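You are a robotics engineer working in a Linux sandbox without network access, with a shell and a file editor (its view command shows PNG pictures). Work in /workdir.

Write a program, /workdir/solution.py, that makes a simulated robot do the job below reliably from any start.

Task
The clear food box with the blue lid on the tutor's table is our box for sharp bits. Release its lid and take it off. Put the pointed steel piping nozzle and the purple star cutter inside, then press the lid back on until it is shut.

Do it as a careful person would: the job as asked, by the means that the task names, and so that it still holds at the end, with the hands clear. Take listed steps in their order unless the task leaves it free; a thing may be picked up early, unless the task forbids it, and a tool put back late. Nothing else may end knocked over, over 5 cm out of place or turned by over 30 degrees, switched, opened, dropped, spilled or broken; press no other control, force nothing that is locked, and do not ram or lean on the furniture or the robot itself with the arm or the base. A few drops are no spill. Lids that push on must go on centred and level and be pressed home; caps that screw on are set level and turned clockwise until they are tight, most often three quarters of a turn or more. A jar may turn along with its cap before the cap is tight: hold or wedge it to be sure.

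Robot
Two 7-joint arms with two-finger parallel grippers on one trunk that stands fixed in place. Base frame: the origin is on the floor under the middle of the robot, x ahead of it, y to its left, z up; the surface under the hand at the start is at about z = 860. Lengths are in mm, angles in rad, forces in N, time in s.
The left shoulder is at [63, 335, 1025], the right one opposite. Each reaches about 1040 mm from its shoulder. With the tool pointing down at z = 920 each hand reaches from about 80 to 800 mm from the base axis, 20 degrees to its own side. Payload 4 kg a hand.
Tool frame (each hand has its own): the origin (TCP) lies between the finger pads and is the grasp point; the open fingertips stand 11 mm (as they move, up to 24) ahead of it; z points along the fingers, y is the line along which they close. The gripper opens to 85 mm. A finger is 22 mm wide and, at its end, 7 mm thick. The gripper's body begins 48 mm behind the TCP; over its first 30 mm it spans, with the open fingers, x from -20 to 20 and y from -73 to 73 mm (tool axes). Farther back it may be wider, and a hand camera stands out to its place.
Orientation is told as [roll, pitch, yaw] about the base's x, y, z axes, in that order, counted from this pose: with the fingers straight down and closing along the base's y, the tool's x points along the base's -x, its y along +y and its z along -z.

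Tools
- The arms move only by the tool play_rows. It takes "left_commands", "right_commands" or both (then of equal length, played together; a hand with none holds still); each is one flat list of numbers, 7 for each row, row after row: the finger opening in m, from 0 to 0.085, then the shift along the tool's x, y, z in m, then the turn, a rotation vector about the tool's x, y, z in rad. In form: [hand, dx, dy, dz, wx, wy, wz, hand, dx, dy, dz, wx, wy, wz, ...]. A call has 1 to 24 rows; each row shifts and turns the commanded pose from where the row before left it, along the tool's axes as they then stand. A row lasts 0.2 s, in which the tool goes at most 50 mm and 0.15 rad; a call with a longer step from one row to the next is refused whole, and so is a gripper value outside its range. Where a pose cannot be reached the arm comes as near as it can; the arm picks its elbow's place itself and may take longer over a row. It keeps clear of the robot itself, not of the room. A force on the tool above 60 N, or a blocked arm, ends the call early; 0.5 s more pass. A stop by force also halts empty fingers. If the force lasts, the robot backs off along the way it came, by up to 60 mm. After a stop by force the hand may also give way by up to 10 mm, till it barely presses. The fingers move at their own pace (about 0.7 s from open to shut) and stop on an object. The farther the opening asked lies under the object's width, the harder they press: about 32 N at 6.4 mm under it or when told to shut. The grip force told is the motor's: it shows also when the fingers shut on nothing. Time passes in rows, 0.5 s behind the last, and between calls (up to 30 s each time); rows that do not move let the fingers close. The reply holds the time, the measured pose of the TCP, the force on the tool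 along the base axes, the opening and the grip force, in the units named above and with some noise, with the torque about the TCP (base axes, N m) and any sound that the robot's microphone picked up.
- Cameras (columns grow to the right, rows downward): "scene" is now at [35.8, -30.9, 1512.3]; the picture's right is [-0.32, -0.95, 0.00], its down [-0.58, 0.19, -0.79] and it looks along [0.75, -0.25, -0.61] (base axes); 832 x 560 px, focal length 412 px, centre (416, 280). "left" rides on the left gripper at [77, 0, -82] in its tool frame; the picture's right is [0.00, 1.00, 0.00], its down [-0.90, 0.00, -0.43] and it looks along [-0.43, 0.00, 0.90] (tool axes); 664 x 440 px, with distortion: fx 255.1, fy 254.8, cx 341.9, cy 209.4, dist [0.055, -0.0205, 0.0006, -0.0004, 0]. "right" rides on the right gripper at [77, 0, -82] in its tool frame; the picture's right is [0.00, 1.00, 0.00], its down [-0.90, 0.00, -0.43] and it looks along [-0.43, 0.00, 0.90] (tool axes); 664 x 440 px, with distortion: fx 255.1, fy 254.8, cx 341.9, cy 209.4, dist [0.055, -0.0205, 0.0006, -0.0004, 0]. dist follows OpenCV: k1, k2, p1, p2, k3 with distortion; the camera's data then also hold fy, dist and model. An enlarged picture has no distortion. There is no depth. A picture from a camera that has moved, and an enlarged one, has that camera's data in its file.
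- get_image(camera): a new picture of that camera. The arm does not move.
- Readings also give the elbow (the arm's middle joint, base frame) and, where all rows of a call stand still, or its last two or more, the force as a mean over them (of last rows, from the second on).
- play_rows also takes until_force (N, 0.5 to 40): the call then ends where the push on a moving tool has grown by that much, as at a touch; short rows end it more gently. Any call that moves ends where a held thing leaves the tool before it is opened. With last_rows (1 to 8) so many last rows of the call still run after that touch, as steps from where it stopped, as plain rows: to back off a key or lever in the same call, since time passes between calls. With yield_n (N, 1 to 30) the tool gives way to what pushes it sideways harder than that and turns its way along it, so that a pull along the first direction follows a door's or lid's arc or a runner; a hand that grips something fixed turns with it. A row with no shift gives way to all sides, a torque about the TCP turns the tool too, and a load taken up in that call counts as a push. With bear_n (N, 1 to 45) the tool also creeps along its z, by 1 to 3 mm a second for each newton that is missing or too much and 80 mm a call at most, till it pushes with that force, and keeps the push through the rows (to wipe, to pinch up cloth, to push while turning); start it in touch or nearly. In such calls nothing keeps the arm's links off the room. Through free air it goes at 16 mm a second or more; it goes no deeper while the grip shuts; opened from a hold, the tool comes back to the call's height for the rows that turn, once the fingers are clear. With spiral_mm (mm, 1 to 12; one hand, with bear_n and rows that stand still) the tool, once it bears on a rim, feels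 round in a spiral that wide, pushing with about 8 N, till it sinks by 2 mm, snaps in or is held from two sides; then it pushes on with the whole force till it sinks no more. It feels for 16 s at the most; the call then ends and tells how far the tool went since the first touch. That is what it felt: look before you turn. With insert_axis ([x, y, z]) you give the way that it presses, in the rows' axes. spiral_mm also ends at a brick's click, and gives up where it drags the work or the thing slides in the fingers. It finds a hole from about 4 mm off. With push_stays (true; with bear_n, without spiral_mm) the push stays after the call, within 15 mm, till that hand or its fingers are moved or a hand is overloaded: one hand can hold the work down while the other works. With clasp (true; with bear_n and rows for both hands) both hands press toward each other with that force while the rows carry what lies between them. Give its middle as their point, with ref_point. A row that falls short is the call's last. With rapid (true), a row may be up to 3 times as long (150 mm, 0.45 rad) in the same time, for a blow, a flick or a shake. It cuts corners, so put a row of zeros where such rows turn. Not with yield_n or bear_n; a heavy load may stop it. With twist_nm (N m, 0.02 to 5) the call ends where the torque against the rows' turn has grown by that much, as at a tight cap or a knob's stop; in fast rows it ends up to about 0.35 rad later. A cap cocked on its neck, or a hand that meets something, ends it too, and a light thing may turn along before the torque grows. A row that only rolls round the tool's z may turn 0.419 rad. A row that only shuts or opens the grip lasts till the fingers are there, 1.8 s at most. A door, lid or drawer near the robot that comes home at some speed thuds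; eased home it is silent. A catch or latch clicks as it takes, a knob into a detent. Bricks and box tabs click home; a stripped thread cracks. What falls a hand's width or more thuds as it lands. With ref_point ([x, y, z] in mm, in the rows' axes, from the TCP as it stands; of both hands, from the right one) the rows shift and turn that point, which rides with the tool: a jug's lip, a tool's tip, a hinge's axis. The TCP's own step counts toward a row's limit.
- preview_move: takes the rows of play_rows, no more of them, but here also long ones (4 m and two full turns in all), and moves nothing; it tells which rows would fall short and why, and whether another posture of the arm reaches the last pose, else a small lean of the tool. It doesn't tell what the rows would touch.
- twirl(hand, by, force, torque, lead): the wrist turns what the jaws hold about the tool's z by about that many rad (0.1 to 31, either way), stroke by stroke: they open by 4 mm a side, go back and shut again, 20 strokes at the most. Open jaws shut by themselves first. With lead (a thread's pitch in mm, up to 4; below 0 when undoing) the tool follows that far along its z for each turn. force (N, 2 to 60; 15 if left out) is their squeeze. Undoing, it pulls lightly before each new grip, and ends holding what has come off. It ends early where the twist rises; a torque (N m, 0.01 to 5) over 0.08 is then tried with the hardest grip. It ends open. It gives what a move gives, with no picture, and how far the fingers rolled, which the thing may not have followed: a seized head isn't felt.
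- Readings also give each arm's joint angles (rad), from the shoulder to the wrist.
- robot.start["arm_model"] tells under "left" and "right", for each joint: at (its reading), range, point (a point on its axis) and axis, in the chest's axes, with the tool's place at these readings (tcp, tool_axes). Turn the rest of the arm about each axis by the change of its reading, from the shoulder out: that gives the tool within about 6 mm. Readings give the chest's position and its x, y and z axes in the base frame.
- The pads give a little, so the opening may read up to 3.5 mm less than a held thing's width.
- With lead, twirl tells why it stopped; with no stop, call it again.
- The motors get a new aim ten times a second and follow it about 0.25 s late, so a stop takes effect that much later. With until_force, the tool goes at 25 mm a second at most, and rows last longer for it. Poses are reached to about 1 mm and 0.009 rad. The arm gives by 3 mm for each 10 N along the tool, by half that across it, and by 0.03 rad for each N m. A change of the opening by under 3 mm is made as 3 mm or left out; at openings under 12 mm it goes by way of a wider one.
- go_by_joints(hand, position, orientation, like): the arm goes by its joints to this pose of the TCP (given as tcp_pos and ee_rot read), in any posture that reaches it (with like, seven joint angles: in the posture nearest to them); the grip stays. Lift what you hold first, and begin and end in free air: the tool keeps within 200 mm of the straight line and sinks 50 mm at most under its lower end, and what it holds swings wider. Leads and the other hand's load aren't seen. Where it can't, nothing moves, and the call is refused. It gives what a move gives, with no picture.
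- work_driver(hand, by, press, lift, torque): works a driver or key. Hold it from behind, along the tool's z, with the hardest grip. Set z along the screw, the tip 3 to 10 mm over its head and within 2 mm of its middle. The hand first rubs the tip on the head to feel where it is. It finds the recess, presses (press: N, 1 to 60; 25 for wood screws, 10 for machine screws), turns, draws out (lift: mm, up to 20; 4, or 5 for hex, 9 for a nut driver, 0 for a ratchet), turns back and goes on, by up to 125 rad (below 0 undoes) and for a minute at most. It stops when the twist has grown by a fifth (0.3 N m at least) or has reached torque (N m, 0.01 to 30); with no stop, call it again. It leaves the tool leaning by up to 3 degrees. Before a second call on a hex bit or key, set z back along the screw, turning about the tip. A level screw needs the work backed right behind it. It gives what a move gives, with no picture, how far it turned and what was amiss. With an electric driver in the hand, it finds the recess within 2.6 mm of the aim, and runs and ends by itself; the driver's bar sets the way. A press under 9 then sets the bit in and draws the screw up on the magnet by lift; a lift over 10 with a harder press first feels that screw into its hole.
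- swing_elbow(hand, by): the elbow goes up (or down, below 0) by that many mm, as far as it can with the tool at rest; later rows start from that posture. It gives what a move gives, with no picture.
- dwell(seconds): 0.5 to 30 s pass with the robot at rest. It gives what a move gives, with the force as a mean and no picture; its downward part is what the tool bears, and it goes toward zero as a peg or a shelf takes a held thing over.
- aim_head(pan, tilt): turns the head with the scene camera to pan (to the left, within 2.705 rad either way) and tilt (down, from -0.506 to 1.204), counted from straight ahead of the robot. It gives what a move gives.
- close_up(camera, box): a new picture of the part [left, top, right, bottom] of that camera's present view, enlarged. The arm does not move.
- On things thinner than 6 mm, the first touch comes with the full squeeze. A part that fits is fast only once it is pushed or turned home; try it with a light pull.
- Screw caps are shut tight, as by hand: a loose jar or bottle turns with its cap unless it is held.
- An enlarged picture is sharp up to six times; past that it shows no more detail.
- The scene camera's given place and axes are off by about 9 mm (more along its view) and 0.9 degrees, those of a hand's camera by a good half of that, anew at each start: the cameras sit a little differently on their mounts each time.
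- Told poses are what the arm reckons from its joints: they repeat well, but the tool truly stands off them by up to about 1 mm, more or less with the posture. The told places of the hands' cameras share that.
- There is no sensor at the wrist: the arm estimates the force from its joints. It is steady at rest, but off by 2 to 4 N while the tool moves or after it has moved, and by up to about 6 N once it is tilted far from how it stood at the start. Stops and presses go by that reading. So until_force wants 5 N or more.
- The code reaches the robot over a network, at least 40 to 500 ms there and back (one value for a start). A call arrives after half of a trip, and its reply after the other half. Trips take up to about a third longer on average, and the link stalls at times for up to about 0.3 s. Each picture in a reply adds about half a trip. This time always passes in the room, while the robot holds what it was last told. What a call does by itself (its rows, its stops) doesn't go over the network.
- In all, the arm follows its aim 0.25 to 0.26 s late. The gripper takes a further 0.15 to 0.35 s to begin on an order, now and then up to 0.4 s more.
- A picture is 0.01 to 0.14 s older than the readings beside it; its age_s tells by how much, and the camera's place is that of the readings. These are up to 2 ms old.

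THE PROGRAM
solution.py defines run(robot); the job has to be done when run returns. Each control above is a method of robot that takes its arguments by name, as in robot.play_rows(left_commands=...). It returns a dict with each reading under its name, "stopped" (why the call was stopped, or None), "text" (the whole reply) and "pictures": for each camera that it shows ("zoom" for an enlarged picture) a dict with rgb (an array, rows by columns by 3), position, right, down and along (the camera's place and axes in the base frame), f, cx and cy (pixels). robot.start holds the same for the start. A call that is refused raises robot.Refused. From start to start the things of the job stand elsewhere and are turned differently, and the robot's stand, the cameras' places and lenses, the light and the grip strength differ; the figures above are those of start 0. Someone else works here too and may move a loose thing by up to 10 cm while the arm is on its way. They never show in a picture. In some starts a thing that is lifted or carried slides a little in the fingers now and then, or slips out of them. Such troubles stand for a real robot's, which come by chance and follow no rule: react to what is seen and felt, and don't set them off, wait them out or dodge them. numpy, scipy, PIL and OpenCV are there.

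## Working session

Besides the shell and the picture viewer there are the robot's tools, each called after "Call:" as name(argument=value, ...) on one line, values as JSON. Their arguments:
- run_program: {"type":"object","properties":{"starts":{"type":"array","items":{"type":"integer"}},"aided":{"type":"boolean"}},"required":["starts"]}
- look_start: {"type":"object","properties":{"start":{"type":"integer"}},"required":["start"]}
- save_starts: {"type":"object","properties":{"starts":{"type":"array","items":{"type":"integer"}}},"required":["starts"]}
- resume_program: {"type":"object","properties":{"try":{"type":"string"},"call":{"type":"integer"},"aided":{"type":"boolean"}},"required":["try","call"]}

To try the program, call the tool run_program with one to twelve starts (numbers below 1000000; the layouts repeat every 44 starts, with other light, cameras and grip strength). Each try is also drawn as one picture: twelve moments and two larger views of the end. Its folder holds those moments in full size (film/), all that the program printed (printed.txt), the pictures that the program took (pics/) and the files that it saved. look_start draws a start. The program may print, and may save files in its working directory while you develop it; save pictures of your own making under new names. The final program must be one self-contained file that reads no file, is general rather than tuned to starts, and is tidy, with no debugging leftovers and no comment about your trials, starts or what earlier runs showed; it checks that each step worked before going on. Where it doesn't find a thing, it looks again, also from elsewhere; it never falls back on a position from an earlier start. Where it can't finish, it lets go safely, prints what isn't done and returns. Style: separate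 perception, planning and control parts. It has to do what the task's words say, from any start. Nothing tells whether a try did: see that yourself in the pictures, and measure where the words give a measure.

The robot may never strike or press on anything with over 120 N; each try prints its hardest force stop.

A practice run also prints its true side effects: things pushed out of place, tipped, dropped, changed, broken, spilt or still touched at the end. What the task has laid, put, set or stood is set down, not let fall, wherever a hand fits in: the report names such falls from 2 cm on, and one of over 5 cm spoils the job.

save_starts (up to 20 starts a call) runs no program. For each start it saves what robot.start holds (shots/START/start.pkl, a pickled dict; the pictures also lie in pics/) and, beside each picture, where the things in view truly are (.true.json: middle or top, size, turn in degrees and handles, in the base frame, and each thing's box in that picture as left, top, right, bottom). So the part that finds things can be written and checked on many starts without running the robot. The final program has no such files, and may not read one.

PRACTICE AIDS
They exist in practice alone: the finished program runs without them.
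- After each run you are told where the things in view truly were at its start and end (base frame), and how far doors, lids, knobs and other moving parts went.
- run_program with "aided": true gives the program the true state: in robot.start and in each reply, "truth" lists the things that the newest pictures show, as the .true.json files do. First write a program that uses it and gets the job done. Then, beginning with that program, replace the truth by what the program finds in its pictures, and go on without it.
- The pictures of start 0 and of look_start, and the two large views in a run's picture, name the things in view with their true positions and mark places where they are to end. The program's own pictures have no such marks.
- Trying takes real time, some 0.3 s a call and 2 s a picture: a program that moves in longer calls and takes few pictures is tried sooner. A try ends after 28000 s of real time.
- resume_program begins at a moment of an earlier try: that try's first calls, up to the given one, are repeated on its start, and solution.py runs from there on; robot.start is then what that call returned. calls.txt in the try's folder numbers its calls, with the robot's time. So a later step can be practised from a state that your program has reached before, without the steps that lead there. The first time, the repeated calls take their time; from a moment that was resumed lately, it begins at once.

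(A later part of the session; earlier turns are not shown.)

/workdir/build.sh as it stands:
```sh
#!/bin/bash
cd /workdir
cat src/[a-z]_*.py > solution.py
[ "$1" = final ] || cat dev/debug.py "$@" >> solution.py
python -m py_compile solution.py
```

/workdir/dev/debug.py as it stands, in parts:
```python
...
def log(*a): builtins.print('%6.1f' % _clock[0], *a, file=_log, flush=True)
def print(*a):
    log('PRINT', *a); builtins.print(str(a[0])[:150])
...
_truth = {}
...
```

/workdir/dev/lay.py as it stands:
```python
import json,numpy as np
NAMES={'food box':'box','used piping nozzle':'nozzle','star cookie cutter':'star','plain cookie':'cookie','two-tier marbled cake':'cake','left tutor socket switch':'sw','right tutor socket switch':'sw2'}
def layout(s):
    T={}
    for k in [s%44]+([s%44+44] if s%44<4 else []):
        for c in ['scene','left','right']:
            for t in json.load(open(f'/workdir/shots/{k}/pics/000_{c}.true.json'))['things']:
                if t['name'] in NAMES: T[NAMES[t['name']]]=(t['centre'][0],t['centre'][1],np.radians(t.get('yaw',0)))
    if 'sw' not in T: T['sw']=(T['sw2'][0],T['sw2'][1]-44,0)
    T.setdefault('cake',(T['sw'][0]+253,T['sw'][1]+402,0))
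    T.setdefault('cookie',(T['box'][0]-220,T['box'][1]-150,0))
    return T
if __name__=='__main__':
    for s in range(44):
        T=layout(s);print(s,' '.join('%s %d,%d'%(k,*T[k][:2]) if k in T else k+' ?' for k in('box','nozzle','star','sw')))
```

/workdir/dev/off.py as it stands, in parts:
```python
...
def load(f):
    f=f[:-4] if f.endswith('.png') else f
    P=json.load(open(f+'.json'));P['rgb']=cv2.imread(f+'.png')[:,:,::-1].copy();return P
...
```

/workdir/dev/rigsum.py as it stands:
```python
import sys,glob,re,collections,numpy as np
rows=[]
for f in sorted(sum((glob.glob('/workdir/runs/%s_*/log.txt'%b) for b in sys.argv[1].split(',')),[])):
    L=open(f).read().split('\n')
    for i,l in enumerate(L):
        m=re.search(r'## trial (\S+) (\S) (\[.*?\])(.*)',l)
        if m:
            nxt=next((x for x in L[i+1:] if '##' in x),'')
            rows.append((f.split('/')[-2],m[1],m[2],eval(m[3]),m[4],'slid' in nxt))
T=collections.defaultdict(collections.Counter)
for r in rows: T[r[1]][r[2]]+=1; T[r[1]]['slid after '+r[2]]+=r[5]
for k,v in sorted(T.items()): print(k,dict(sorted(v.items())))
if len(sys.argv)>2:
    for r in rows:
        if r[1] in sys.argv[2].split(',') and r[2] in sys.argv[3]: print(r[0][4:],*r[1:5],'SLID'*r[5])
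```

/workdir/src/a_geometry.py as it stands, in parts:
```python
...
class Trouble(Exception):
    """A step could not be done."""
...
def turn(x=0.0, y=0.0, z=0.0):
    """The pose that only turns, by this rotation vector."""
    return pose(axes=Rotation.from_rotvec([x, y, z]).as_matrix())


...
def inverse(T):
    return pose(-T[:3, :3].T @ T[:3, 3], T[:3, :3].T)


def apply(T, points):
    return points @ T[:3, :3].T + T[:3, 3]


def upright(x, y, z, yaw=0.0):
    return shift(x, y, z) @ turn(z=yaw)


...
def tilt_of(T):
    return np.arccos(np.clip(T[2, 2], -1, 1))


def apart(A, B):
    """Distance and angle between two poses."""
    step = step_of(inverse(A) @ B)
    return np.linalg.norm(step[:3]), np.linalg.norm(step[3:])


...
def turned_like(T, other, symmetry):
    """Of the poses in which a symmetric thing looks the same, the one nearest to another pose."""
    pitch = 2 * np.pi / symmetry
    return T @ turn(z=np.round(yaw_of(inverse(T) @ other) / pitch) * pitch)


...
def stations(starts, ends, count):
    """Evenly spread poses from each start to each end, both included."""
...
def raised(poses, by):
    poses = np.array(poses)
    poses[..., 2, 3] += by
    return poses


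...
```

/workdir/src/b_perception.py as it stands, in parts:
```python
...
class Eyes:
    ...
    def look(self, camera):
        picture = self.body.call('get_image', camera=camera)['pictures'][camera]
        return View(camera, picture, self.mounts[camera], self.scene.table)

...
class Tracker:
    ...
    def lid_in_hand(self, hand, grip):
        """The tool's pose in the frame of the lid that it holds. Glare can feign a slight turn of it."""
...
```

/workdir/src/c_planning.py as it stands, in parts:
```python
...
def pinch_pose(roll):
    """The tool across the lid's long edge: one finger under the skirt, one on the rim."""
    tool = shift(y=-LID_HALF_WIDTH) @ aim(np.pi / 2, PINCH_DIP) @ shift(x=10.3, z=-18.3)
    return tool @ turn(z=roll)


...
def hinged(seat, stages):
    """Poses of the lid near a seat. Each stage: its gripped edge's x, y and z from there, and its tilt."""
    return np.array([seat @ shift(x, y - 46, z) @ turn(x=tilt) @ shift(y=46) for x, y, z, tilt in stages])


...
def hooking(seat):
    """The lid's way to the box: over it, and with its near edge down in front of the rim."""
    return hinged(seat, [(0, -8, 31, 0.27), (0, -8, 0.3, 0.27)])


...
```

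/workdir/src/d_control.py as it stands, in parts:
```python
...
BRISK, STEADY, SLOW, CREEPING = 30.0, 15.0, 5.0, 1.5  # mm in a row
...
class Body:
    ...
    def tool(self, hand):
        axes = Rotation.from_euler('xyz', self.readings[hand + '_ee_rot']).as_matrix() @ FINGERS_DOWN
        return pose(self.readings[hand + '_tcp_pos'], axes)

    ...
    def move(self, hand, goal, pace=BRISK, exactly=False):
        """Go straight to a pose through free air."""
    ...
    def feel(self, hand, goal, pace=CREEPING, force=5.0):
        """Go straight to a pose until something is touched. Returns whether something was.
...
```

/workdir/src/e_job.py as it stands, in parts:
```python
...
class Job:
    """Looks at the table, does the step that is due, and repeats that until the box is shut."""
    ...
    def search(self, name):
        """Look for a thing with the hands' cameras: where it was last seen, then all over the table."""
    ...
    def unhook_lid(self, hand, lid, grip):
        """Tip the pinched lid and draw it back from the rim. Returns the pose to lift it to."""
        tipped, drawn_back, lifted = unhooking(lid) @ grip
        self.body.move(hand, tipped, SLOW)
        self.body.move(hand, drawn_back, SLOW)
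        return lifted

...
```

```bash
cd /workdir; cat > dev/seatrig.py <<'EOF'
# many seatings in one aided run, without letting go; VARIANTS, TRIALS, SIGMA come after this file
ATTEMPTS = 25
_rig=dict(k=0,home=None,rng=None,e=None,tally={},checks=[])
def true_seat(like):
    B=_truth['box']; return turned_like(upright(*B[0][:2],913,np.radians(B[1])),like,2)
_hook,_held_up=Job.hook_lid,held_up
def held_up(lid,meant):
    v=_held_up(lid,meant); L,B=_truth['lid'],_truth['box']
    _rig['checks'].append(('H' if tilt_of(meant)>0.2 else 'S',round(float(v),1),L[0][2]-868-(B[0][2]-890),L[2])); return v
def settle_lid(self,hand,seat,held,pushed):
    b=self.body; now=true_seat(seat); home=turned_like(_rig['home'],seat,2)
    share=stations(now[None],home[None],20)[0][min(20,int(20*35/max(apart(now,home)[0],1)))]
    _rig['moved']=np.round(apply(inverse(_rig['from']),now[:3,3])[:2]).tolist()
    seat=share@inverse(now)@seat
    b.move(hand,raised(seat,1)@held,2*CREEPING); b.feel(hand,raised(seat,-0.5)@held)
    self.eyes.look(hand); L,B=_truth['lid'],_truth['box']; _rig['end']=(L[0][2],L[2],round(float(np.linalg.norm(np.array(L[0][:2])-B[0][:2])),1))
    if self.tracker.lid_shut: log('   ## snapped'); raise Trouble('snapped')
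    b.move(hand,self.unhook_lid(hand,seat,held),SLOW)
Job.settle_lid=settle_lid
def hook_lid(self,plan):
    global seating
    b,hand,held=self.body,plan.hand,plan.grip; names=list(VARIANTS)
    if _rig['rng'] is None:
        _rig['rng']=np.random.default_rng(int(abs(plan.spot[0,3])*1000)); _rig['home']=true_seat(plan.spot)
    nominal=min([pinch_pose(r) for r in (-np.pi/2,np.pi/2)],key=lambda g:apart(g,held)[1])
    home=turned_like(_rig['home'],plan.spot,2)
    while _rig['k']<TRIALS*len(names):
        held=self.tracker.lid_in_hand(hand,held); B=_truth['box']
        if B[0][2]>891 or B[2]>1:
            log('   ## box is up',B); print('box up'); raise SystemExit
        if apart(held,nominal)[1]>0.12 or apart(held,nominal)[0]>7: log('   ## slid'); return False
        k=_rig['k']; _rig['k']+=1
        if k%len(names)==0: _rig['e']=_rig['rng'].normal(size=5)*SIGMA; _rig['order']=_rig['rng'].permutation(names)
        e,name=_rig['e'],str(_rig['order'][k%len(names)])
        seat=_rig['from']=true_seat(home); seating=VARIANTS[name]; _rig.update(checks=[],end=None,moved=None)
        b.move(hand,hooking(seat)[0]@held,STEADY)
        went=_hook(self,replace(plan,grip=held,spot=seat@upright(*e[:4])@turn(y=e[4])))
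        tries=sum(c[0]=='S' for c in _rig['checks'])
        mark='-' if not tries else 'n' if not went else 'X' if _rig['end'][0]>923 else str(tries)
        log('   ## trial',name,mark,np.round(e*[1,1,1,57.3,57.3],1).tolist(),_rig['checks'],'moved',_rig['moved'],'end',_rig['end'])
        _rig['tally'].setdefault(name,[]).append(mark)
        if not went and not tries: b.move(hand,raised(b.tool(hand),15),SLOW)
    raise SystemExit
Job.hook_lid=hook_lid
_run0=_run
def _run(robot):
    try: _run0(robot)
    except SystemExit: pass
    print(' '.join(n+':'+''.join(v) for n,v in sorted(_rig['tally'].items())))
def variant(*rows): return lambda seat,side: hinged(seat,[(side*x,y,z,t) for x,y,z,t in rows])
EOF
cat > /tmp/v.py <<'EOF'
SIGMA=np.array([1.3,1.2,0.9,0.017,0.008]); TRIALS=8
VARIANTS=dict(
 low=variant((0,-2,.3,.27),(0,5,.3,.27),(0,6.5,.3,.14),(0,10,.5,.015)),
 flap=variant((0,-6,.3,.27),(4.6,-6,.3,.27),(1.8,-4,.3,.27),(1.8,5,.3,.27),(1.8,6.5,.3,.14),(1.8,10,.5,.015)),
 zig=variant((0,-3,.3,.27),(3,0,.3,.27),(-2.5,3,.3,.27),(1.2,5.5,.3,.25),(0,7,.3,.14),(0,10,.5,.015)))
EOF
./build.sh dev/seatrig.py /tmp/v.py
```

```text
(no output)
```

Call:
run_program(starts=[2008,31022,2000,2002,2005,2006,2009,2010], aided=true)

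```text
start 2008: the program ran to its end; ended at 1168 s after 719 calls; force stops 0; side effects: food box/cap is still touched; picture: runs/068_start2008/film.png
truly, at the start (base frame, mm): food box middle [630.0, -178.0, 890.0], turned 90.0 degrees; used piping nozzle middle [479.0, 168.0, 881.0], turned 133.0 degrees; star cookie cutter middle [736.0, -301.0, 870.0], turned -52.0 degrees; right tutor socket switch middle [272.0, 77.0, 931.0], turned to -7.0 degrees (shut -7.0, open 7.0); left tutor socket switch middle [272.0, 33.0, 931.0], turned to -7.0 degrees (shut -7.0, open 7.0); plain cookie middle [410.0, -328.0, 864.0], turned 90.0 degrees; lid middle [630.0, -178.0, 919.0], turned 90.0 degrees; two-tier marbled cake middle [525.0, 435.0, 991.0], turned 90.0 degrees
truly, at the end (base frame, mm): food box middle [635.0, -178.0, 890.0], turned 86.0 degrees; used piping nozzle middle [635.0, -120.0, 885.0], turned 132.0 degrees; star cookie cutter middle [639.0, -194.0, 874.0], turned -82.0 degrees; lid middle [622.0, -174.0, 971.0], turned 90.0 degrees; plain cookie middle [410.0, -328.0, 864.0], turned 90.0 degrees; left tutor socket switch middle [272.0, 33.0, 931.0], turned to -7.0 degrees (shut -7.0, open 7.0); right tutor socket switch middle [272.0, 77.0, 931.0], turned to -7.0 degrees (shut -7.0, open 7.0)
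truly, parts that move: right tutor socket switch turns from -7 (shut) to 7 (open) degrees: -7 at the start, -7 to -7 on the way, -7 at the end; left tutor socket switch turns from -7 (shut) to 7 (open) degrees: -7 at the start, -7 to -7 on the way, -7 at the end
Trouble: the lid has not gone onto the box.
Trouble: the lid has not gone onto the box.
flap:2111n-1- low:1-11-111 zig:1111X111

start 31022: the program ran to its end; ended at 905 s after 541 calls; force stops 0; side effects: food box/cap is still touched; picture: runs/068_start31022/film.png
truly, at the start (base frame, mm): food box middle [680.0, 108.0, 890.0], turned 90.0 degrees; used piping nozzle middle [580.0, 285.0, 881.0], turned 30.0 degrees; star cookie cutter middle [633.0, -286.0, 870.0], turned -44.0 degrees; plain cookie middle [460.0, -42.0, 864.0], turned 90.0 degrees; right tutor socket switch middle [322.0, 127.0, 931.0], turned to -7.0 degrees (shut -7.0, open 7.0); left tutor socket switch middle [322.0, 83.0, 931.0], turned to -7.0 degrees (shut -7.0, open 7.0); lid middle [680.0, 108.0, 919.0], turned 90.0 degrees; two-tier marbled cake middle [575.0, 485.0, 991.0], turned 90.0 degrees
truly, at the end (base frame, mm): food box middle [687.0, 111.0, 890.0], turned 90.0 degrees; star cookie cutter middle [692.0, 100.0, 874.0], turned -66.0 degrees; lid middle [666.0, 111.0, 966.0], turned 90.0 degrees; plain cookie middle [460.0, -42.0, 864.0], turned 90.0 degrees; right tutor socket switch middle [322.0, 127.0, 931.0], turned to -7.0 degrees (shut -7.0, open 7.0); left tutor socket switch middle [322.0, 83.0, 931.0], turned to -7.0 degrees (shut -7.0, open 7.0); two-tier marbled cake middle [575.0, 485.0, 991.0], turned 90.0 degrees
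truly, parts that move: right tutor socket switch turns from -7 (shut) to 7 (open) degrees: -7 at the start, -7 to -7 on the way, -7 at the end; left tutor socket switch turns from -7 (shut) to 7 (open) degrees: -7 at the start, -7 to -7 on the way, -7 at the end
flap:11111111 low:2111-112 zig:11111111

start 2000: the program ran to its end; ended at 1193 s after 643 calls; force stops 0; side effects: food box/cap is still touched; picture: runs/068_start2000/film.png
truly, at the start (base frame, mm): food box middle [628.0, -20.0, 890.0], turned 90.0 degrees; used piping nozzle middle [472.0, -6.0, 881.0], turned 147.0 degrees; star cookie cutter middle [706.0, -222.0, 870.0], turned -162.0 degrees; right tutor socket switch middle [322.0, 77.0, 931.0], turned to -7.0 degrees (shut -7.0, open 7.0); left tutor socket switch middle [322.0, 33.0, 931.0], turned to -7.0 degrees (shut -7.0, open 7.0); plain cookie middle [408.0, -170.0, 864.0], turned 90.0 degrees; lid middle [628.0, -20.0, 919.0], turned 90.0 degrees; two-tier marbled cake middle [575.0, 435.0, 991.0], turned 90.0 degrees
truly, at the end (base frame, mm): food box middle [629.0, -16.0, 890.0], turned 88.0 degrees; used piping nozzle middle [624.0, -74.0, 885.0], turned 141.0 degrees; star cookie cutter middle [633.0, -2.0, 874.0], turned -139.0 degrees; lid middle [612.0, -17.0, 965.0], turned 89.0 degrees; plain cookie middle [408.0, -170.0, 864.0], turned 90.0 degrees; left tutor socket switch middle [322.0, 33.0, 931.0], turned to -7.0 degrees (shut -7.0, open 7.0); right tutor socket switch middle [322.0, 77.0, 931.0], turned to -7.0 degrees (shut -7.0, open 7.0); two-tier marbled cake middle [575.0, 435.0, 991.0], turned 90.0 degrees
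truly, parts that move: right tutor socket switch turns from -7 (shut) to 7 (open) degrees: -7 at the start, -7 to -7 on the way, -7 at the end; left tutor socket switch turns from -7 (shut) to 7 (open) degrees: -7 at the start, -7 to -7 on the way, -7 at the end
Trouble: the lid has not gone onto the box.
flap:111n1111 low:111-1-11 zig:111--111

start 2002: the program ran to its end; ended at 1524 s after 656 calls; force stops 0; side effects: none; picture: runs/068_start2002/film.png
truly, at the start (base frame, mm): food box middle [578.0, 30.0, 890.0], turned 90.0 degrees; used piping nozzle middle [670.0, 297.0, 881.0], turned -29.0 degrees; star cookie cutter middle [355.0, -286.0, 870.0], turned 18.0 degrees; right tutor socket switch middle [272.0, 127.0, 931.0], turned to -7.0 degrees (shut -7.0, open 7.0); left tutor socket switch middle [272.0, 83.0, 931.0], turned to -7.0 degrees (shut -7.0, open 7.0); plain cookie middle [358.0, -120.0, 864.0], turned 90.0 degrees; lid middle [578.0, 30.0, 919.0], turned 90.0 degrees; two-tier marbled cake middle [525.0, 485.0, 991.0], turned 90.0 degrees
truly, at the end (base frame, mm): food box middle [581.0, 33.0, 890.0], turned 90.0 degrees; used piping nozzle middle [577.0, -25.0, 885.0], turned -38.0 degrees; star cookie cutter middle [585.0, 49.0, 874.0], turned 36.0 degrees; two-tier marbled cake middle [525.0, 485.0, 991.0], turned 90.0 degrees
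truly, parts that move: right tutor socket switch turns from -7 (shut) to 7 (open) degrees: -7 at the start, -7 to -7 on the way, -7 at the end; left tutor socket switch turns from -7 (shut) to 7 (open) degrees: -7 at the start, -7 to -7 on the way, -7 at the end
Trouble: the lid has not gone onto the box.
Trouble: the lid has not gone onto the box.
Trouble: the lid has not gone onto the box.
Trouble: the lid has not gone onto the box.
Trouble: no hand has a free route.
Trouble: no hand has a free route.
Trouble: no hand has a free route.
Trouble: no hand has a free route.
Trouble: no hand has a free route.
Trouble: no hand has a free route.
Trouble: no hand has a free route.
Trouble: no hand has a free route.
Trouble: no hand has a free route.
Trouble: no hand has a free route.
Trouble: no hand has a free route.
Trouble: no hand has a free route.
Trouble: no hand has a free route.
Trouble: no hand has a free route.
Trouble: no hand has a free route.
Trouble: no hand has a free route.
Trouble: no hand has a free route.
Trouble: no hand has a free route.
Not done: the lid is not shut.
flap:111X1 low:11111 zig:1-11-

start 2005: the program ran to its end; ended at 592 s after 333 calls; force stops 0; side effects: food box was pushed out of place; food box is still touched; food box/cap is still touched; picture: runs/068_start2005/film.png
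truly, at the start (base frame, mm): food box middle [630.0, -128.0, 890.0], turned 90.0 degrees; used piping nozzle middle [575.0, 98.0, 881.0], turned -176.0 degrees; star cookie cutter middle [519.0, -232.0, 870.0], turned -38.0 degrees; right tutor socket switch middle [272.0, 77.0, 931.0], turned to -7.0 degrees (shut -7.0, open 7.0); left tutor socket switch middle [272.0, 33.0, 931.0], turned to -7.0 degrees (shut -7.0, open 7.0); plain cookie middle [410.0, -278.0, 864.0], turned 90.0 degrees; lid middle [630.0, -128.0, 919.0], turned 90.0 degrees
truly, at the end (base frame, mm): food box middle [609.0, -132.0, 902.0], turned 84.0 degrees; used piping nozzle middle [628.0, -101.0, 875.0], turned -84.0 degrees; star cookie cutter middle [612.0, -158.0, 882.0], turned -44.0 degrees; lid middle [612.0, -129.0, 965.0], turned 91.0 degrees; plain cookie middle [410.0, -278.0, 864.0], turned 90.0 degrees; left tutor socket switch middle [272.0, 33.0, 931.0], turned to -7.0 degrees (shut -7.0, open 7.0); right tutor socket switch middle [272.0, 77.0, 931.0], turned to -7.0 degrees (shut -7.0, open 7.0)
truly, parts that move: right tutor socket switch turns from -7 (shut) to 7 (open) degrees: -7 at the start, -7 to -7 on the way, -7 at the end; left tutor socket switch turns from -7 (shut) to 7 (open) degrees: -7 at the start, -7 to -7 on the way, -7 at the end
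Trouble: the right hand lost what it held.
box up
flap:11 low:12 zig:11

start 2006: the program ran to its end; ended at 950 s after 622 calls; force stops 0; side effects: food box/cap is still touched; picture: runs/068_start2006/film.png
truly, at the start (base frame, mm): food box middle [590.0, -20.0, 890.0], turned 90.0 degrees; used piping nozzle middle [500.0, 176.0, 881.0], turned -174.0 degrees; star cookie cutter middle [562.0, -327.0, 870.0], turned -102.0 degrees; right tutor socket switch middle [272.0, 77.0, 931.0], turned to -7.0 degrees (shut -7.0, open 7.0); plain cookie middle [370.0, -170.0, 864.0], turned 90.0 degrees; left tutor socket switch middle [272.0, 33.0, 931.0], turned to -7.0 degrees (shut -7.0, open 7.0); lid middle [590.0, -20.0, 919.0], turned 90.0 degrees; two-tier marbled cake middle [525.0, 435.0, 991.0], turned 90.0 degrees
truly, at the end (base frame, mm): food box middle [590.0, -22.0, 890.0], turned 90.0 degrees; used piping nozzle middle [594.0, 36.0, 885.0], turned -162.0 degrees; star cookie cutter middle [591.0, -44.0, 874.0], turned -103.0 degrees; lid middle [574.0, -22.0, 965.0], turned 89.0 degrees; plain cookie middle [370.0, -170.0, 864.0], turned 90.0 degrees; right tutor socket switch middle [272.0, 77.0, 931.0], turned to -7.0 degrees (shut -7.0, open 7.0)
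truly, parts that move: right tutor socket switch turns from -7 (shut) to 7 (open) degrees: -7 at the start, -7 to -7 on the way, -7 at the end; left tutor socket switch turns from -7 (shut) to 7 (open) degrees: -7 at the start, -7 to -7 on the way, -7 at the end
Trouble: the lid has not gone onto the box.
flap:11111111 low:1-1n1111 zig:1-111111

start 2009: the program ran to its end; ended at 1512 s after 582 calls; force stops 0; side effects: none; picture: runs/068_start2009/film.png
truly, at the start (base frame, mm): food box middle [630.0, 21.0, 890.0], turned 90.0 degrees; used piping nozzle middle [786.0, 307.0, 881.0], turned -30.0 degrees; star cookie cutter middle [524.0, -251.0, 870.0], turned 48.0 degrees; plain cookie middle [410.0, -129.0, 864.0], turned 90.0 degrees; right tutor socket switch middle [272.0, 177.0, 931.0], turned to -7.0 degrees (shut -7.0, open 7.0); left tutor socket switch middle [272.0, 133.0, 931.0], turned to -7.0 degrees (shut -7.0, open 7.0); lid middle [630.0, 21.0, 919.0], turned 90.0 degrees; two-tier marbled cake middle [525.0, 535.0, 991.0], turned 90.0 degrees
truly, at the end (base frame, mm): food box middle [657.0, 37.0, 890.0], turned 93.0 degrees; used piping nozzle middle [665.0, -20.0, 885.0], turned -114.0 degrees; star cookie cutter middle [660.0, 45.0, 874.0], turned 75.0 degrees; two-tier marbled cake middle [525.0, 535.0, 991.0], turned 90.0 degrees
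truly, parts that move: right tutor socket switch turns from -7 (shut) to 7 (open) degrees: -7 at the start, -7 to -7 on the way, -7 at the end; left tutor socket switch turns from -7 (shut) to 7 (open) degrees: -7 at the start, -7 to -7 on the way, -7 at the end
Trouble: the lid has not gone onto the box.
Trouble: the lid has not gone onto the box.
Trouble: no hand has a free route.
Trouble: no hand has a free route.
Trouble: no hand has a free route.
Trouble: no hand has a free route.
Trouble: no hand has a free route.
Trouble: no hand has a free route.
Trouble: no hand has a free route.
Trouble: no hand has a free route.
Trouble: no hand has a free route.
Trouble: no hand has a free route.
Trouble: no hand has a free route.
Trouble: no hand has a free route.
Trouble: no hand has a free route.
Trouble: no hand has a free route.
Trouble: no hand has a free route.
Trouble: no hand has a free route.
Trouble: no hand has a free route.
Trouble: no hand has a free route.
Trouble: no hand has a free route.
Trouble: no hand has a free route.
Not done: the lid is not shut.
flap:1n113 low:111-X zig:111nn

start 2010: the program ran to its end; ended at 708 s after 423 calls; force stops 0; side effects: food box was pushed out of place; food box is still touched; food box/cap is still touched; picture: runs/068_start2010/film.png
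truly, at the start (base frame, mm): food box middle [596.0, -20.0, 890.0], turned 90.0 degrees; used piping nozzle middle [403.0, 251.0, 881.0], turned 33.0 degrees; star cookie cutter middle [531.0, -420.0, 870.0], turned 87.0 degrees; right tutor socket switch middle [272.0, 77.0, 931.0], turned to -7.0 degrees (shut -7.0, open 7.0); left tutor socket switch middle [272.0, 33.0, 931.0], turned to -7.0 degrees (shut -7.0, open 7.0); plain cookie middle [376.0, -170.0, 864.0], turned 90.0 degrees; lid middle [596.0, -20.0, 919.0], turned 90.0 degrees; two-tier marbled cake middle [525.0, 435.0, 991.0], turned 90.0 degrees
truly, at the end (base frame, mm): food box middle [590.0, -20.0, 931.0], turned 90.0 degrees; star cookie cutter middle [594.0, -36.0, 916.0], turned 108.0 degrees; lid middle [581.0, -19.0, 966.0], turned 90.0 degrees; plain cookie middle [376.0, -170.0, 864.0], turned 90.0 degrees; right tutor socket switch middle [272.0, 77.0, 931.0], turned to -7.0 degrees (shut -7.0, open 7.0)
truly, parts that move: right tutor socket switch turns from -7 (shut) to 7 (open) degrees: -7 at the start, -7 to -7 on the way, -7 at the end; left tutor socket switch turns from -7 (shut) to 7 (open) degrees: -7 at the start, -7 to -7 on the way, -7 at the end
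box up
flap:-111- low:1111 zig:1111X
```

```bash
cd /workdir; ./py dev/rigsum.py 068 low,zig,flap 23nX- | cut -c1-250
```

```text
flap {'-': 4, '1': 39, '2': 1, '3': 1, 'X': 1, 'n': 3, 'slid after -': 0, 'slid after 1': 0, 'slid after 2': 0, 'slid after 3': 0, 'slid after X': 1, 'slid after n': 2}
low {'-': 7, '1': 36, '2': 3, 'X': 1, 'n': 1, 'slid after -': 0, 'slid after 1': 2, 'slid after 2': 0, 'slid after X': 0, 'slid after n': 1}
zig {'-': 5, '1': 40, 'X': 2, 'n': 2, 'slid after -': 2, 'slid after 1': 0, 'slid after X': 1, 'slid after n': 1}
start2000 low - [0.6, -1.3, -0.3, 0.0, 0.6]  [('H', 6.5, 69.0, 16), ('H', 5.6, 69.0, 16), ('H', 11.1, 74.0, 16)] moved None end None 
start2000 zig - [0.6, -1.3, -0.3, 0.0, 0.6]  [('H', 6.3, 68.0, 16), ('H', 5.7, 69.0, 16), ('H', 9.9, 74.0, 16)] moved None end None 
start2000 flap n [0.6, -1.3, -0.3, 0.0, 0.6]  [('H', 1.2, 66.0, 16), ('S', 7.0, 56.0, 4), ('S', 9.7, 58.0, 6), ('S', 30.8, 64.0, 27)] moved None end None SLID
start2000 zig - [1.2, 0.8, 0.5, -1.0, -0.8]  [('H', 9.4, 72.0, 17), ('H', 7.7, 73.0, 16), ('H', 8.0, 69.0, 17)] moved None end None 
start2000 low - [1.5, -0.2, 1.0, -0.7, 0.3]  [('H', 5.7, 69.0, 16), ('H', 5.2, 71.0, 16), ('H', 8.9, 73.0, 16)] moved None end None 
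start2002 zig - [1.4, 0.3, 0.9, -0.6, -0.7]  [('H', 7.2, 70.0, 17), ('H', 8.4, 70.0, 19), ('H', 5.7, 68.0, 17)] moved None end None SLID
start2002 flap X [2.2, -1.0, -0.2, 0.4, 0.4]  [('H', 2.8, 68.0, 16), ('S', 35.2, 75.0, 41), ('S', 2.5, 64.0, 31)] moved [11.0, 45.0] end (929.0, 31, 63.0) SLID
start2002 zig - [2.1, 0.9, 0.0, 0.9, -0.0]  [('H', 3.8, 68.0, 16), ('H', 3.9, 68.0, 17), ('H', 11.9, 71.0, 19)] moved None end None SLID
start2005 low 2 [1.4, 0.2, 0.2, 0.6, -0.2]  [('H', -1.7, 64.0, 15), ('S', 6.7, 58.0, 2), ('S', -1.7, 54.0, 1)] moved [2.0, 19.0] end (923.0, 1, 0.0) 
start2006 zig - [1.6, -3.3, -0.5, 1.8, 0.4]  [('H', 4.6, 69.0, 17), ('H', 5.9, 71.0, 17), ('H', 9.8, 71.0, 17)] moved None end None 
start2006 low - [1.6, -3.3, -0.5, 1.8, 0.4]  [('H', 4.9, 69.0, 17), ('H', 6.3, 71.0, 18), ('H', 8.0, 72.0, 17)] moved None end None 
start2006 low n [1.3, 0.4, -0.8, -1.1, -0.2]  [('H', -0.2, 64.0, 17), ('S', 6.0, 57.0, 4), ('S', 9.5, 56.0, 6), ('S', 31.7, 66.0, 30)] moved None end None SLID
start2008 flap 2 [0.1, 1.1, 1.3, -0.2, -0.5]  [('H', 8.2, 71.0, 17), ('H', 0.7, 67.0, 15), ('S', 5.7, 58.0, 2), ('S', -2.1, 53.0, 1)] moved [2.0, 18.0] end (921.0, 0, 1.4) 
start2008 low - [2.4, -1.3, 0.4, 0.0, -0.0]  [('H', 7.2, 71.0, 16), ('H', 7.0, 73.0, 16), ('H', 7.3, 70.0, 16)] moved None end None 
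start2008 low - [1.8, 0.9, -1.0, 1.9, 0.4]  [('H', 8.0, 70.0, 16), ('H', 7.3, 71.0, 16), ('H', 11.9, 74.0, 16)] moved None end None 
start2008 zig X [1.8, 0.9, -1.0, 1.9, 0.4]  [('H', 8.1, 69.0, 16), ('H', 8.7, 71.0, 16), ('H', 1.3, 65.0, 15), ('S', 8.0, 61.0, 1), ('S', 11.3, 59.0, 10), ('S', -5.5, 60.0, 26)] moved [-1.0, 55.0] end (936.0, 23, 57.2) SLID
start2008 flap n [1.8, 0.9, -1.0, 1.9, 0.4]  [('H', 1.3, 67.0, 15), ('S', 7.3, 60.0, 2), ('S', 8.2, 61.0, 5), ('S', 7.8, 60.0, 5)] moved None end None SLID
start2008 flap - [0.8, 0.2, 0.6, -0.7, 0.3]  [('H', 8.1, 73.0, 16), ('H', 7.7, 73.0, 16), ('H', 6.8, 70.0, 16)] moved None end None 
start2008 flap - [2.0, 0.1, -1.4, 1.3, 0.8]  [('H', 9.1, 69.0, 17), ('H', 7.6, 71.0, 16), ('H', 9.7, 74.0, 16)] moved None end None 
start2009 flap n [1.3, 1.0, 0.5, 0.5, 0.3]  [('H', 9.5, 73.0, 16), ('H', 9.4, 73.0, 15), ('H', -0.1, 65.0, 15), ('S', 3.8, 56.0, 1), ('S', 5.5, 55.0, 1), ('S', 9.4, 58.0, 7)] moved None end None 
start2009 zig n [0.8, -1.5, -0.2, -1.1, 0.0]  [('H', 0.2, 65.0, 15), ('S', 7.4, 60.0, 0), ('S', 5.8, 56.0, 3), ('S', 7.3, 56.0, 4)] moved None end None 
start2009 low - [0.8, -1.5, -0.2, -1.1, 0.0]  [('H', 3.6, 69.0, 16), ('H', 4.8, 69.0, 16), ('H', 7.0, 72.0, 15)] moved None end None 
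start2009 flap 3 [-1.3, 1.3, 1.6, 0.8, -0.6]  [('H', -1.1, 67.0, 15), ('S', 3.2, 61.0, 1), ('S', 3.8, 56.0, 2), ('S', -2.4, 54.0, 0)] moved [1.0, 28.0] end (923.0, 1, 1.0) 
start2009 low X [-1.3, 1.3, 1.6, 0.8, -0.6]  [('H', 0.8, 69.0, 15), ('S', 2.5, 59.0, 2)] moved [-1.0, 10.0] end (924.0, 4, 0.0) 
start2009 zig n [-1.3, 1.3, 1.6, 0.8, -0.6]  [('H', 5.4, 71.0, 15), ('H', 3.2, 70.0, 16), ('S', 10.8, 64.0, 5), ('S', 13.5, 64.0, 7), ('S', 13.2, 61.0, 8)] moved None end None SLID
start2010 flap - [-2.1, -1.3, 0.8, 0.2, -0.6]  [('H', 4.7, 70.0, 15), ('H', 8.1, 72.0, 16), ('H', 4.6, 69.0, 16)] moved None end None 
start2010 flap - [2.8, -0.4, 0.4, -0.0, 0.1]  [('H', 8.2, 74.0, 15), ('H', 8.8, 73.0, 16), ('H', 6.4, 69.0, 16)] moved None end None 
start2010 zig X [2.8, -0.4, 0.4, -0.0, 0.1]  [('H', 8.3, 71.0, 16), ('H', 8.6, 75.0, 15), ('H', 0.8, 67.0, 15), ('S', 3.3, 57.0, 1), ('S', -2.7, 54.0, 0)] moved [1.0, 19.0] end (924.0, 1, 1.0) 
start31022 low 2 [1.3, 1.3, 1.3, 1.9, 0.0]  [('H', -0.3, 66.0, 15), ('S', 4.1, 59.0, 1), ('S', -1.4, 55.0, 1)] moved [0.0, 20.0] end (921.0, 1, 0.0) 
start31022 low - [-0.7, -1.0, -0.4, 0.1, 0.1]  [('H', 7.1, 69.0, 17), ('H', 8.4, 72.0, 16), ('H', 6.4, 69.0, 16)] moved None end None 
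start31022 low 2 [-0.1, -1.5, 2.1, 0.2, 0.3]  [('H', 0.9, 69.0, 15), ('S', 4.2, 60.0, 1), ('S', -1.7, 55.0, 0)] moved [0.0, 17.0] end (923.0, 1, 0.0) 
```

```bash
cd /workdir; for r in 068_start2002 068_start2009 066_start2008; do echo == $r; n=$(grep -n "no hand has a free" runs/$r/log.txt | head -1 | cut -d: -f1); sed -n "$((n-75)),$((n+1))p" runs/$r/log.txt | grep -v "go_b\|fit \|play" | cut -c1-170; done; sed -n '/^class Planner/,/def way/p' src/c_planning.py
```

```text
== 068_start2002
 901.2  =  in hand [-0.7  0.4  0.7  1.   0.4  0. ] (576.6 34.0 931.9 y-90.1 t16.9) ([573.0, 33.0, 939.0], 90.0, 17, 901)
 911.5  =  in hand [-1.5  1.2  0.6  2.2  0.8  0. ] (577.1 32.1 929.4 y-90.2 t17.9) ([572.0, 31.0, 937.0], 91.0, 18, 912)
 918.7  =  in hand [-0.1  0.2 -0.4 -0.  -0.8 -0. ] (576.3 35.7 925.0 y-90.4 t15.6) ([571.0, 34.0, 933.0], 91.0, 16, 919)
 918.7 >> seat_lid left #540
 927.4  =  in hand [-0.2  0.4 -0.4 -0.1 -0.5  0. ] (596.1 33.4 913.5 y-90.1 t0.7) ([594.0, 32.0, 924.0], 91.0, 2, 927)
 936.0    ## trial flap 1 [2.1, 0.9, 0.0, 0.9, -0.0] [('H', 7.9, 71.0, 17), ('H', 7.1, 68.0, 18), ('H', 0.2, 65.0, 16), ('S', 0.5, 56.0, 2)] moved [3.0, 8.0] end (923.0, 
 936.0  =  in hand [-2.6  1.5  0.9  3.4  0.3  0. ] (567.2 37.4 956.6 y-90.9 t16.0) ([563.0, 36.0, 965.0], 91.0, 16, 936)
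 937.4 >> hook_lid #551
 944.4  =  in hand [-0.1  0.9  0.2  0.4  0.5  0. ] (572.6 33.7 928.1 y-88.9 t16.1) ([567.0, 32.0, 937.0], 93.0, 16, 944)
 953.0  =  in hand [-0.1  0.2  0.1  0.8  0.3  0. ] (572.2 31.1 927.9 y-89.1 t16.6) ([567.0, 30.0, 937.0], 94.0, 17, 953)
 962.1  =  in hand [ 0.7  0.9  1.7  3.  -2.8  0. ] (571.4 35.6 931.0 y-89.9 t18.8) ([566.0, 34.0, 940.0], 93.0, 19, 962)
 963.9    ## trial zig - [2.1, 0.9, 0.0, 0.9, -0.0] [('H', 3.8, 68.0, 16), ('H', 3.9, 68.0, 17), ('H', 11.9, 71.0, 19)] moved None end None
 965.4  =  in hand [ 0.4  1.2  2.9  4.3 -0.9  0. ] (569.6 35.5 957.7 y-89.5 t18.2) ([565.0, 34.0, 966.0], 92.0, 18, 965)
 965.4    ## slid
 965.4 >> lay_lid_down left #571
 965.4  =  in hand [-1.9  1.8  3.4  6.8 -1.5  0. ] (569.6 35.5 957.4 y-89.6 t18.2) ([565.0, 34.0, 966.0], 92.0, 18, 965)
 982.3 PRINT Trouble: the lid has not gone onto the box.
 982.3 >> let_go #579
 998.3 >> survey #584
 998.3  =  lid scene (606.6 -184.0 870.0 y-87.6 t0.0)  truth ([601.0, -182.0, 878.0], 92.0, 0, 990)
 998.3  =  box scene (582.1 32.7 860.0 y-88.7 t0.0)  truth ([581.0, 33.0, 890.0], 90.0, 0, 998)
 998.3 >> put_lid_on #588
 998.3 >> prepare_route lid #588
 998.3 >> slide #588
 998.3 PRINT Trouble: no hand has a free route.
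 998.3 >> let_go #588
== 068_start2009
 794.0    ## trial flap 3 [-1.3, 1.3, 1.6, 0.8, -0.6] [('H', -1.1, 67.0, 15), ('S', 3.2, 61.0, 1), ('S', 3.8, 56.0, 2), ('S', -2.4, 54.0, 0)] moved [1.0, 28.0] end (923.0
 794.0  =  in hand [ 0.1 -0.5 -2.5 -2.3  0.3  0. ] (621.0 24.7 956.5 y-92.8 t15.6) ([616.0, 24.0, 966.0], 89.0, 15, 794)
 795.3 >> hook_lid #450
 801.0  =  in hand [-0.2 -0.2  0.3 -0.3 -0.   0. ] (628.5 24.6 927.7 y-90.3 t15.1) ([624.0, 24.0, 937.0], 92.0, 15, 801)
 801.0 >> seat_lid left #454
 808.2  =  in hand [-0.2  0.1 -0.1 -0.  -0.2 -0. ] (648.0 24.5 917.7 y-90.3 t1.7) ([646.0, 23.0, 928.0], 92.0, 2, 808)
 817.2    ## trial low X [-1.3, 1.3, 1.6, 0.8, -0.6] [('H', 0.8, 69.0, 15), ('S', 2.5, 59.0, 2)] moved [-1.0, 10.0] end (924.0, 4, 0.0)
 817.2  =  in hand [ 1.3  2.3  1.8  3.7  0.1 -0. ] (619.9 22.3 958.3 y-92.0 t19.5) ([613.0, 23.0, 968.0], 90.0, 19, 817)
 818.5 >> hook_lid #465
 825.7  =  in hand [-2.  -1.3  0.8 -0.4 -0.4 -0. ] (620.0 26.1 930.9 y-90.8 t15.8) ([615.0, 25.0, 940.0], 92.0, 15, 826)
 834.5  =  in hand [ 0.1 -0.1 -0.5 -0.   0.  -0. ] (622.3 22.5 929.7 y-89.9 t15.9) ([617.0, 21.0, 939.0], 93.0, 16, 834)
 834.5 >> seat_lid left #476
 843.0  =  in hand [ 1.3  3.4 -0.3  2.8  1.7  0. ] (644.2 18.8 921.3 y-90.2 t4.6) ([639.0, 20.0, 933.0], 94.0, 5, 843)
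 853.4  =  in hand [-2.4 -0.3  3.8  3.8  3.3  4.7] (651.9 22.9 921.4 y-85.3 t6.0) ([648.0, 24.0, 933.0], 96.0, 7, 853)
 863.9  =  in hand [-5.8  2.   1.7  4.2  7.3  7.8] (663.6 26.8 918.0 y-82.1 t7.3) ([660.0, 28.0, 929.0], 99.0, 8, 864)
 869.8    ## trial zig n [-1.3, 1.3, 1.6, 0.8, -0.6] [('H', 5.4, 71.0, 15), ('H', 3.2, 70.0, 16), ('S', 10.8, 64.0, 5), ('S', 13.5, 64.0, 7), ('S', 13.2, 61.0, 8)] moved 
 869.8  =  in hand [-12.4   2.7   3.6   7.5  15.   16.3] (649.8 28.4 953.7 y-78.3 t13.0) ([644.0, 30.0, 964.0], 103.0, 12, 870)
 869.8    ## slid
 869.8 >> lay_lid_down left #489
 869.8  =  in hand [-10.3   4.6   2.6   8.5  12.5  13.3] (649.2 29.0 954.4 y-77.9 t13.0) ([644.0, 30.0, 965.0], 103.0, 12, 870)
 885.3 PRINT Trouble: the lid has not gone onto the box.
 885.3 >> let_go #497
 901.4 >> survey #502
 901.4  =  lid scene (593.2 220.7 870.0 y-28.8 t0.0)  truth ([595.0, 220.0, 878.0], 151.0, 0, 898)
 901.4  =  box scene (658.1 37.9 860.0 y-86.4 t0.0)  truth ([657.0, 37.0, 890.0], 93.0, 0, 901)
 901.4 >> put_lid_on #506
 901.4 >> prepare_route lid #506
 901.4 >> slide #506
 901.4 PRINT Trouble: no hand has a free route.
 901.4 >> let_go #506
== 066_start2008
1245.9  =  in hand [-0.7 -1.2  1.3 -0.4  0.4 -0. ] (648.5 -172.3 914.3 y-91.5 t1.3) ([649.0, -173.0, 924.0], 88.0, 1, 1246)
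1245.9    ## trial zig n [-2.1, -1.0, 0.3, 0.7, -0.2] lid ([649.0, -173.0, 924.0], 88.0, 1) box ([648.0, -172.0, 890.0], 88.0, 0) moved [-3.0, 9.0] own z 914.3 tilt 1.3 r
1250.8  =  in hand [-0.5 -0.8  1.  -0.3  0.2 -0. ] (639.4 -171.8 957.1 y-91.3 t15.5) ([636.0, -172.0, 966.0], 88.0, 16, 1251)
1262.4  =  in hand [-0.5  0.4  3.2  4.2  0.6  0. ] (658.4 -171.9 917.7 y-90.7 t3.4) ([658.0, -172.0, 927.0], 89.0, 5, 1262)
1262.4    ## trial v0 n [-2.1, -1.0, 0.3, 0.7, -0.2] lid ([658.0, -172.0, 927.0], 89.0, 5) box ([660.0, -172.0, 890.0], 90.0, 0) moved [-1.0, 9.0] own z 917.7 tilt 3.4 re
1267.5  =  in hand [-0.5  1.   3.3  4.7  0.5  0. ] (648.5 -172.3 959.5 y-90.7 t20.2) ([645.0, -173.0, 968.0], 89.0, 21, 1268)
1283.4  =  in hand [-0.  -0.2  0.1 -0.6  0.  -0. ] (671.0 -170.9 911.9 y-90.5 t1.7) ([671.0, -171.0, 921.0], 89.0, 1, 1283)
1283.4    ## trial late Y [-0.5, -2.4, -0.2, -0.6, -0.2] lid ([671.0, -171.0, 921.0], 89.0, 1) box ([671.0, -171.0, 890.0], 89.0, 0) moved [0.0, 11.0] own z 911.9 tilt 1.
1291.0  =  in hand [ 2.8  1.9 -1.5  1.  -1.2 -0. ] (636.5 -176.2 956.0 y-91.1 t16.8) ([631.0, -174.0, 965.0], 89.0, 17, 1291)
1303.2  =  in hand [-2.   4.5  7.4 10.5  1.  -0. ] (657.7 -170.8 911.0 y-91.5 t7.8) ([650.0, -170.0, 932.0], 89.0, 30, 1303)
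1303.2    ## trial low n [-0.5, -2.4, -0.2, -0.6, -0.2] lid ([650.0, -170.0, 932.0], 89.0, 30) box ([674.0, -170.0, 890.0], 90.0, 0) moved [-5.0, 29.0] own z 911.0 tilt 7
1308.3  =  in hand [-1.7  4.4  7.3 10.5  1.  -0. ] (646.2 -171.9 965.0 y-91.1 t25.8) ([633.0, -171.0, 983.0], 89.0, 48, 1308)
1308.3    ## slid
1308.3 >> lay_lid_down left #778
1308.3  =  in hand [ 1.6  6.9  8.7 15.4 -0.6 -0.1] (647.1 -172.3 964.2 y-91.4 t25.2) ([633.0, -171.0, 983.0], 89.0, 48, 1308)
1323.2 PRINT Trouble: the lid has not gone onto the box.
1323.2 >> let_go #786
1339.0 >> survey #791
1339.0  =  lid scene (486.4 -120.2 870.0 y-90.2 t0.0)  truth ([492.0, -120.0, 878.0], 90.0, 0, 1332)
1339.0  =  box scene False  truth ([674.0, -170.0, 890.0], 90.0, 0, 1339)
1339.0 >> search box #794
1344.3  -  plan right cost 0.1 None [0.38, 0.31, 0.0, 1.61, 0.21, 0.83, -0.49] [0.36, 0.32, -0.03, 1.61, 0.22, 0.84, -0.51]
1344.3  =  box right (673.4 -169.4 860.0 y89.7 t0.0)  truth ([674.0, -170.0, 890.0], 90.0, 0, 1344)
1344.3 >> put_lid_on #797
1344.3 >> prepare_route lid #797
1344.3 >> slide #797
1344.3 PRINT Trouble: no hand has a free route.
1344.3 >> let_go #797
class Planner:
    """Chooses, for each step, a hand and a route that it can reach and that keeps clear."""

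    def __init__(self, start, posture_of):
        self.arms = {hand: Arm(start, hand) for hand in HANDS}
        self.posture_of = posture_of
        self.shunned = []

    def aversion(self, tools):
        """A cost for starting from where a step has gone wrong before."""
        costs = np.zeros(len(tools))
        for shunned in self.shunned:
            offsets = (tools - shunned)[:, :3] / [0.4, 0.4, 0.4, 40]
            costs += 2 * np.exp(-(offsets ** 2).sum((1, 2)))
        return costs

    def crowding(self, hand, routes, legs, things, load=None):
        """How tight each route is for the hand and its load; endless if it collides or is too far."""
        stretch = np.linalg.norm(wrist_of(routes) - self.arms[hand].shoulder, axis=-1)
        costs = np.exp((np.minimum(stretch.max(1), 730) - 722) / 14) + self.aversion(routes[:, 0])
        costs[(stretch.max(1) > 727) | (stretch.min(1) < 275)] = np.inf
        for k, leg in enumerate(legs):
            open_ = np.flatnonzero(np.isfinite(costs))
            if not len(open_):
                break
            tools = stations(routes[open_, k], routes[open_, k + 1], leg.steps)
            skipped = (*leg.near, 'box' if leg.in_box else 'walls')
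            around = [entry for name, entry in things.items() if name not in skipped]
            room = clearances(around, *swept(tools, hand_balls(leg.opening)))
            if leg.loaded:
                balls, in_tool = load
                beside = [entry for name, entry in things.items() if name not in (*skipped, 'table')]
                room = np.vstack([room, clearances(beside, *swept(tools @ in_tool[open_, None], balls))])
            costs[open_] += np.where(room.min(0) < 0, np.inf, np.exp(-np.abs(room) / 5).sum(0))
        return costs

    def choose(self, hand, routes, costs, legs, things, load=None, from_here=False):
        """The best route that the arm can follow, or None. The cheap ones are tried first."""
        arm, now = self.arms[hand], self.posture_of(hand)
        order = np.argsort(costs)[:min(np.isfinite(costs).sum(), 600)]
        around = [things[name] for name in ('table', 'rail', 'trunk', 'cake', 'arm') if name in things]
        for batch in np.split(order, range(60, len(order), 60)):
            batch_load = load and (load[0], load[1][batch])
            totals = costs[batch] + self.crowding(hand, routes[batch], legs, things, batch_load)
            batch, totals = batch[np.isfinite(totals)], totals[np.isfinite(totals)]
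            if not len(batch):
                continue
            postures = np.tile(now, (len(batch), 1, 1))
            if not from_here:
                postures = arm.postures_for(routes[batch, 0])
            batch, totals = (np.repeat(values, postures.shape[1]) for values in (batch, totals))
            postures, reached = arm.track(postures.reshape(-1, 7), routes[batch, 0], 3)
            path, marks = [postures], [0]
            for k, leg in enumerate(legs):
                for goals in stations(routes[batch, k], routes[batch, k + 1], 2 * leg.steps).swapaxes(0, 1)[1:]:
                    postures, arrived = arm.track(postures, goals, 3)
                    reached &= arrived
                    path.append(postures)
                marks.append(len(path) - 1)
            path = np.stack(path, 1)
            room = clearances(around, arm.links(path[:, ::2]).reshape(len(path), -1, 3), 55).min(0)
            totals = totals + arm.strain(path) + np.exp(-np.abs(room) / 20)
            totals += 0.12 * np.abs(path[:, 0] - now).max(1)
            totals[~reached | (room < 0)] = np.inf
            best = totals.argmin()
            if np.isfinite(totals[best]):
                choice = batch[best]
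                return Plan(hand, routes[choice], path[best, marks], totals[best], choice, legs[0].opening)
        return None

    def way(self, hand, goal, opening, scene, other_arm=None):
```

```bash
cd /workdir; cat > /tmp/st.py <<'EOF'
import glob,re,numpy as np
for f in sorted(glob.glob('/workdir/runs/068*/log.txt')):
    R=[]
    for l in open(f):
        m=re.search(r'## trial (\S+) (\S) (\[.*?\]) (\[.*\]) moved',l)
        if m:
            e=eval(m[3]); C=eval(m[4]); R.append((e[0],C[0][1]<3.5))
    R.sort(); print(f.split('/')[-2],' '.join('%.1f%s'%(x,'' if ok else '*') for x,ok in R))
EOF
./py /tmp/st.py
```

```text
068_start2000 -2.8 -2.8 -2.8 -2.1 -2.1 -2.1 -1.7 -1.7 -1.7 -0.8 -0.8 -0.8 0.2 0.2 0.2 0.6* 0.6* 0.6 1.2* 1.2* 1.2 1.5* 1.5 1.5
068_start2002 -2.2 -2.2 -2.2 -1.1 -1.1 -1.1 1.4* 1.4 1.4 2.1* 2.1* 2.1* 2.2* 2.2* 2.2
068_start2005 -3.0* -3.0* -3.0* 1.4 1.4 1.4
068_start2006 -1.7* -1.7 -1.7 -0.6 -0.6 -0.6 -0.5 -0.5 -0.5 -0.2 -0.2 -0.2 1.0 1.0 1.0 1.3* 1.3 1.3 1.3 1.3 1.3 1.6* 1.6* 1.6*
068_start2008 -1.3* -1.3 -1.3 -1.1 -1.1 -1.1 0.1* 0.1 0.1 0.7 0.7 0.7 0.8* 0.8 0.8 1.8* 1.8* 1.8 2.0* 2.0* 2.0 2.4* 2.4* 2.4
068_start2009 -1.3* -1.3 -1.3 -1.2 -1.2 -1.2 0.4 0.4 0.4 0.8* 0.8* 0.8 1.3* 1.3 1.3
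068_start2010 -2.1* -2.1* -2.1* -0.1 -0.1 -0.1 1.0 1.0 1.0 2.1 2.1 2.1 2.8* 2.8*
068_start31022 -0.7* -0.7 -0.7 -0.5 -0.5 -0.5 -0.3 -0.3 -0.3 -0.1 -0.1 -0.1 0.8 0.8 0.8 0.9 0.9 0.9 1.3 1.3 1.3 1.8 1.8 1.8
```

```bash
cd /workdir; cat dev/off.py | head -40; cat > /tmp/x1.py <<'EOF'
import pickle,numpy as np
for r,t in [('068_start2002',998.3),('068_start2009',901.4),('066_start2008',1344.3)]:
    M=pickle.load(open('/workdir/runs/%s/meta.pkl'%r,'rb'))
    S=[x for x in M if x['t']>t+1][0]['scene']
    print(r,{k:v[:3,3].round().tolist() for k,v in S.items() if isinstance(v,np.ndarray)},S['boxed'],S['tipped'])
EOF
./py /tmp/x1.py
```

```text
import sys,json,glob,pickle,time
sys.path.insert(0,'/workdir/dev')
for _f in sorted(glob.glob('/workdir/src/[a-z]_*.py')): exec(compile(open(_f).read(),_f,'exec'))
from lay import layout
np.set_printoptions(suppress=True,precision=2,linewidth=170)
def load(f):
    f=f[:-4] if f.endswith('.png') else f
    P=json.load(open(f+'.json'));P['rgb']=cv2.imread(f+'.png')[:,:,::-1].copy();return P
def true_scene(s):
    T=layout(s);u=lambda n,z=0: upright(T[n][0],T[n][1],860+z,T[n][2])
    return Scene(table=upright(T['sw'][0]+253,T['sw'][1]+17,860),box=u('box'),lid=u('box',51),nozzle=u('nozzle'),star=u('star'),cookie=u('cookie'),cake=u('cake'))
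def start_of(f): return int(f.split('_start')[1].split('/')[0].split('_')[0])
def save(name,im):
    cv2.imwrite(name,np.clip(im,0,255)[...,::-1].astype('u1') if im.ndim==3 else np.clip(im,0,255).astype('u1'))
def overlay(s,shape,scale=1):
    im=np.clip(s.view.rgb,0,255).astype('u1');im=cv2.resize(im,None,fx=scale,fy=scale)
    pts,_=outline_samples(s.view,shape,s.pose,2.0,LID_FLAPS if shape is LID_SHAPE else ())
    for p in s.view.project(apply(s.pose,pts)): cv2.circle(im,tuple(((p+.5)*scale).round().astype(int)),1,(255,0,0),-1)
    for p in s.pixels: cv2.circle(im,tuple(((p+.5)*scale).round().astype(int)),1,(0,255,0),-1)
    return im
def mount(*v): return nudge(np.array(v)/[1,1,1,1000,1000,1000])Traceback (most recent call last):
  File "/tmp/x1.py", line 4, in <module>
    S=[x for x in M if x['t']>t+1][0]['scene']
      ~~~~~~~~~~~~~~~~~~~~~~~~~~~~^^^
IndexError: list index out of range
```

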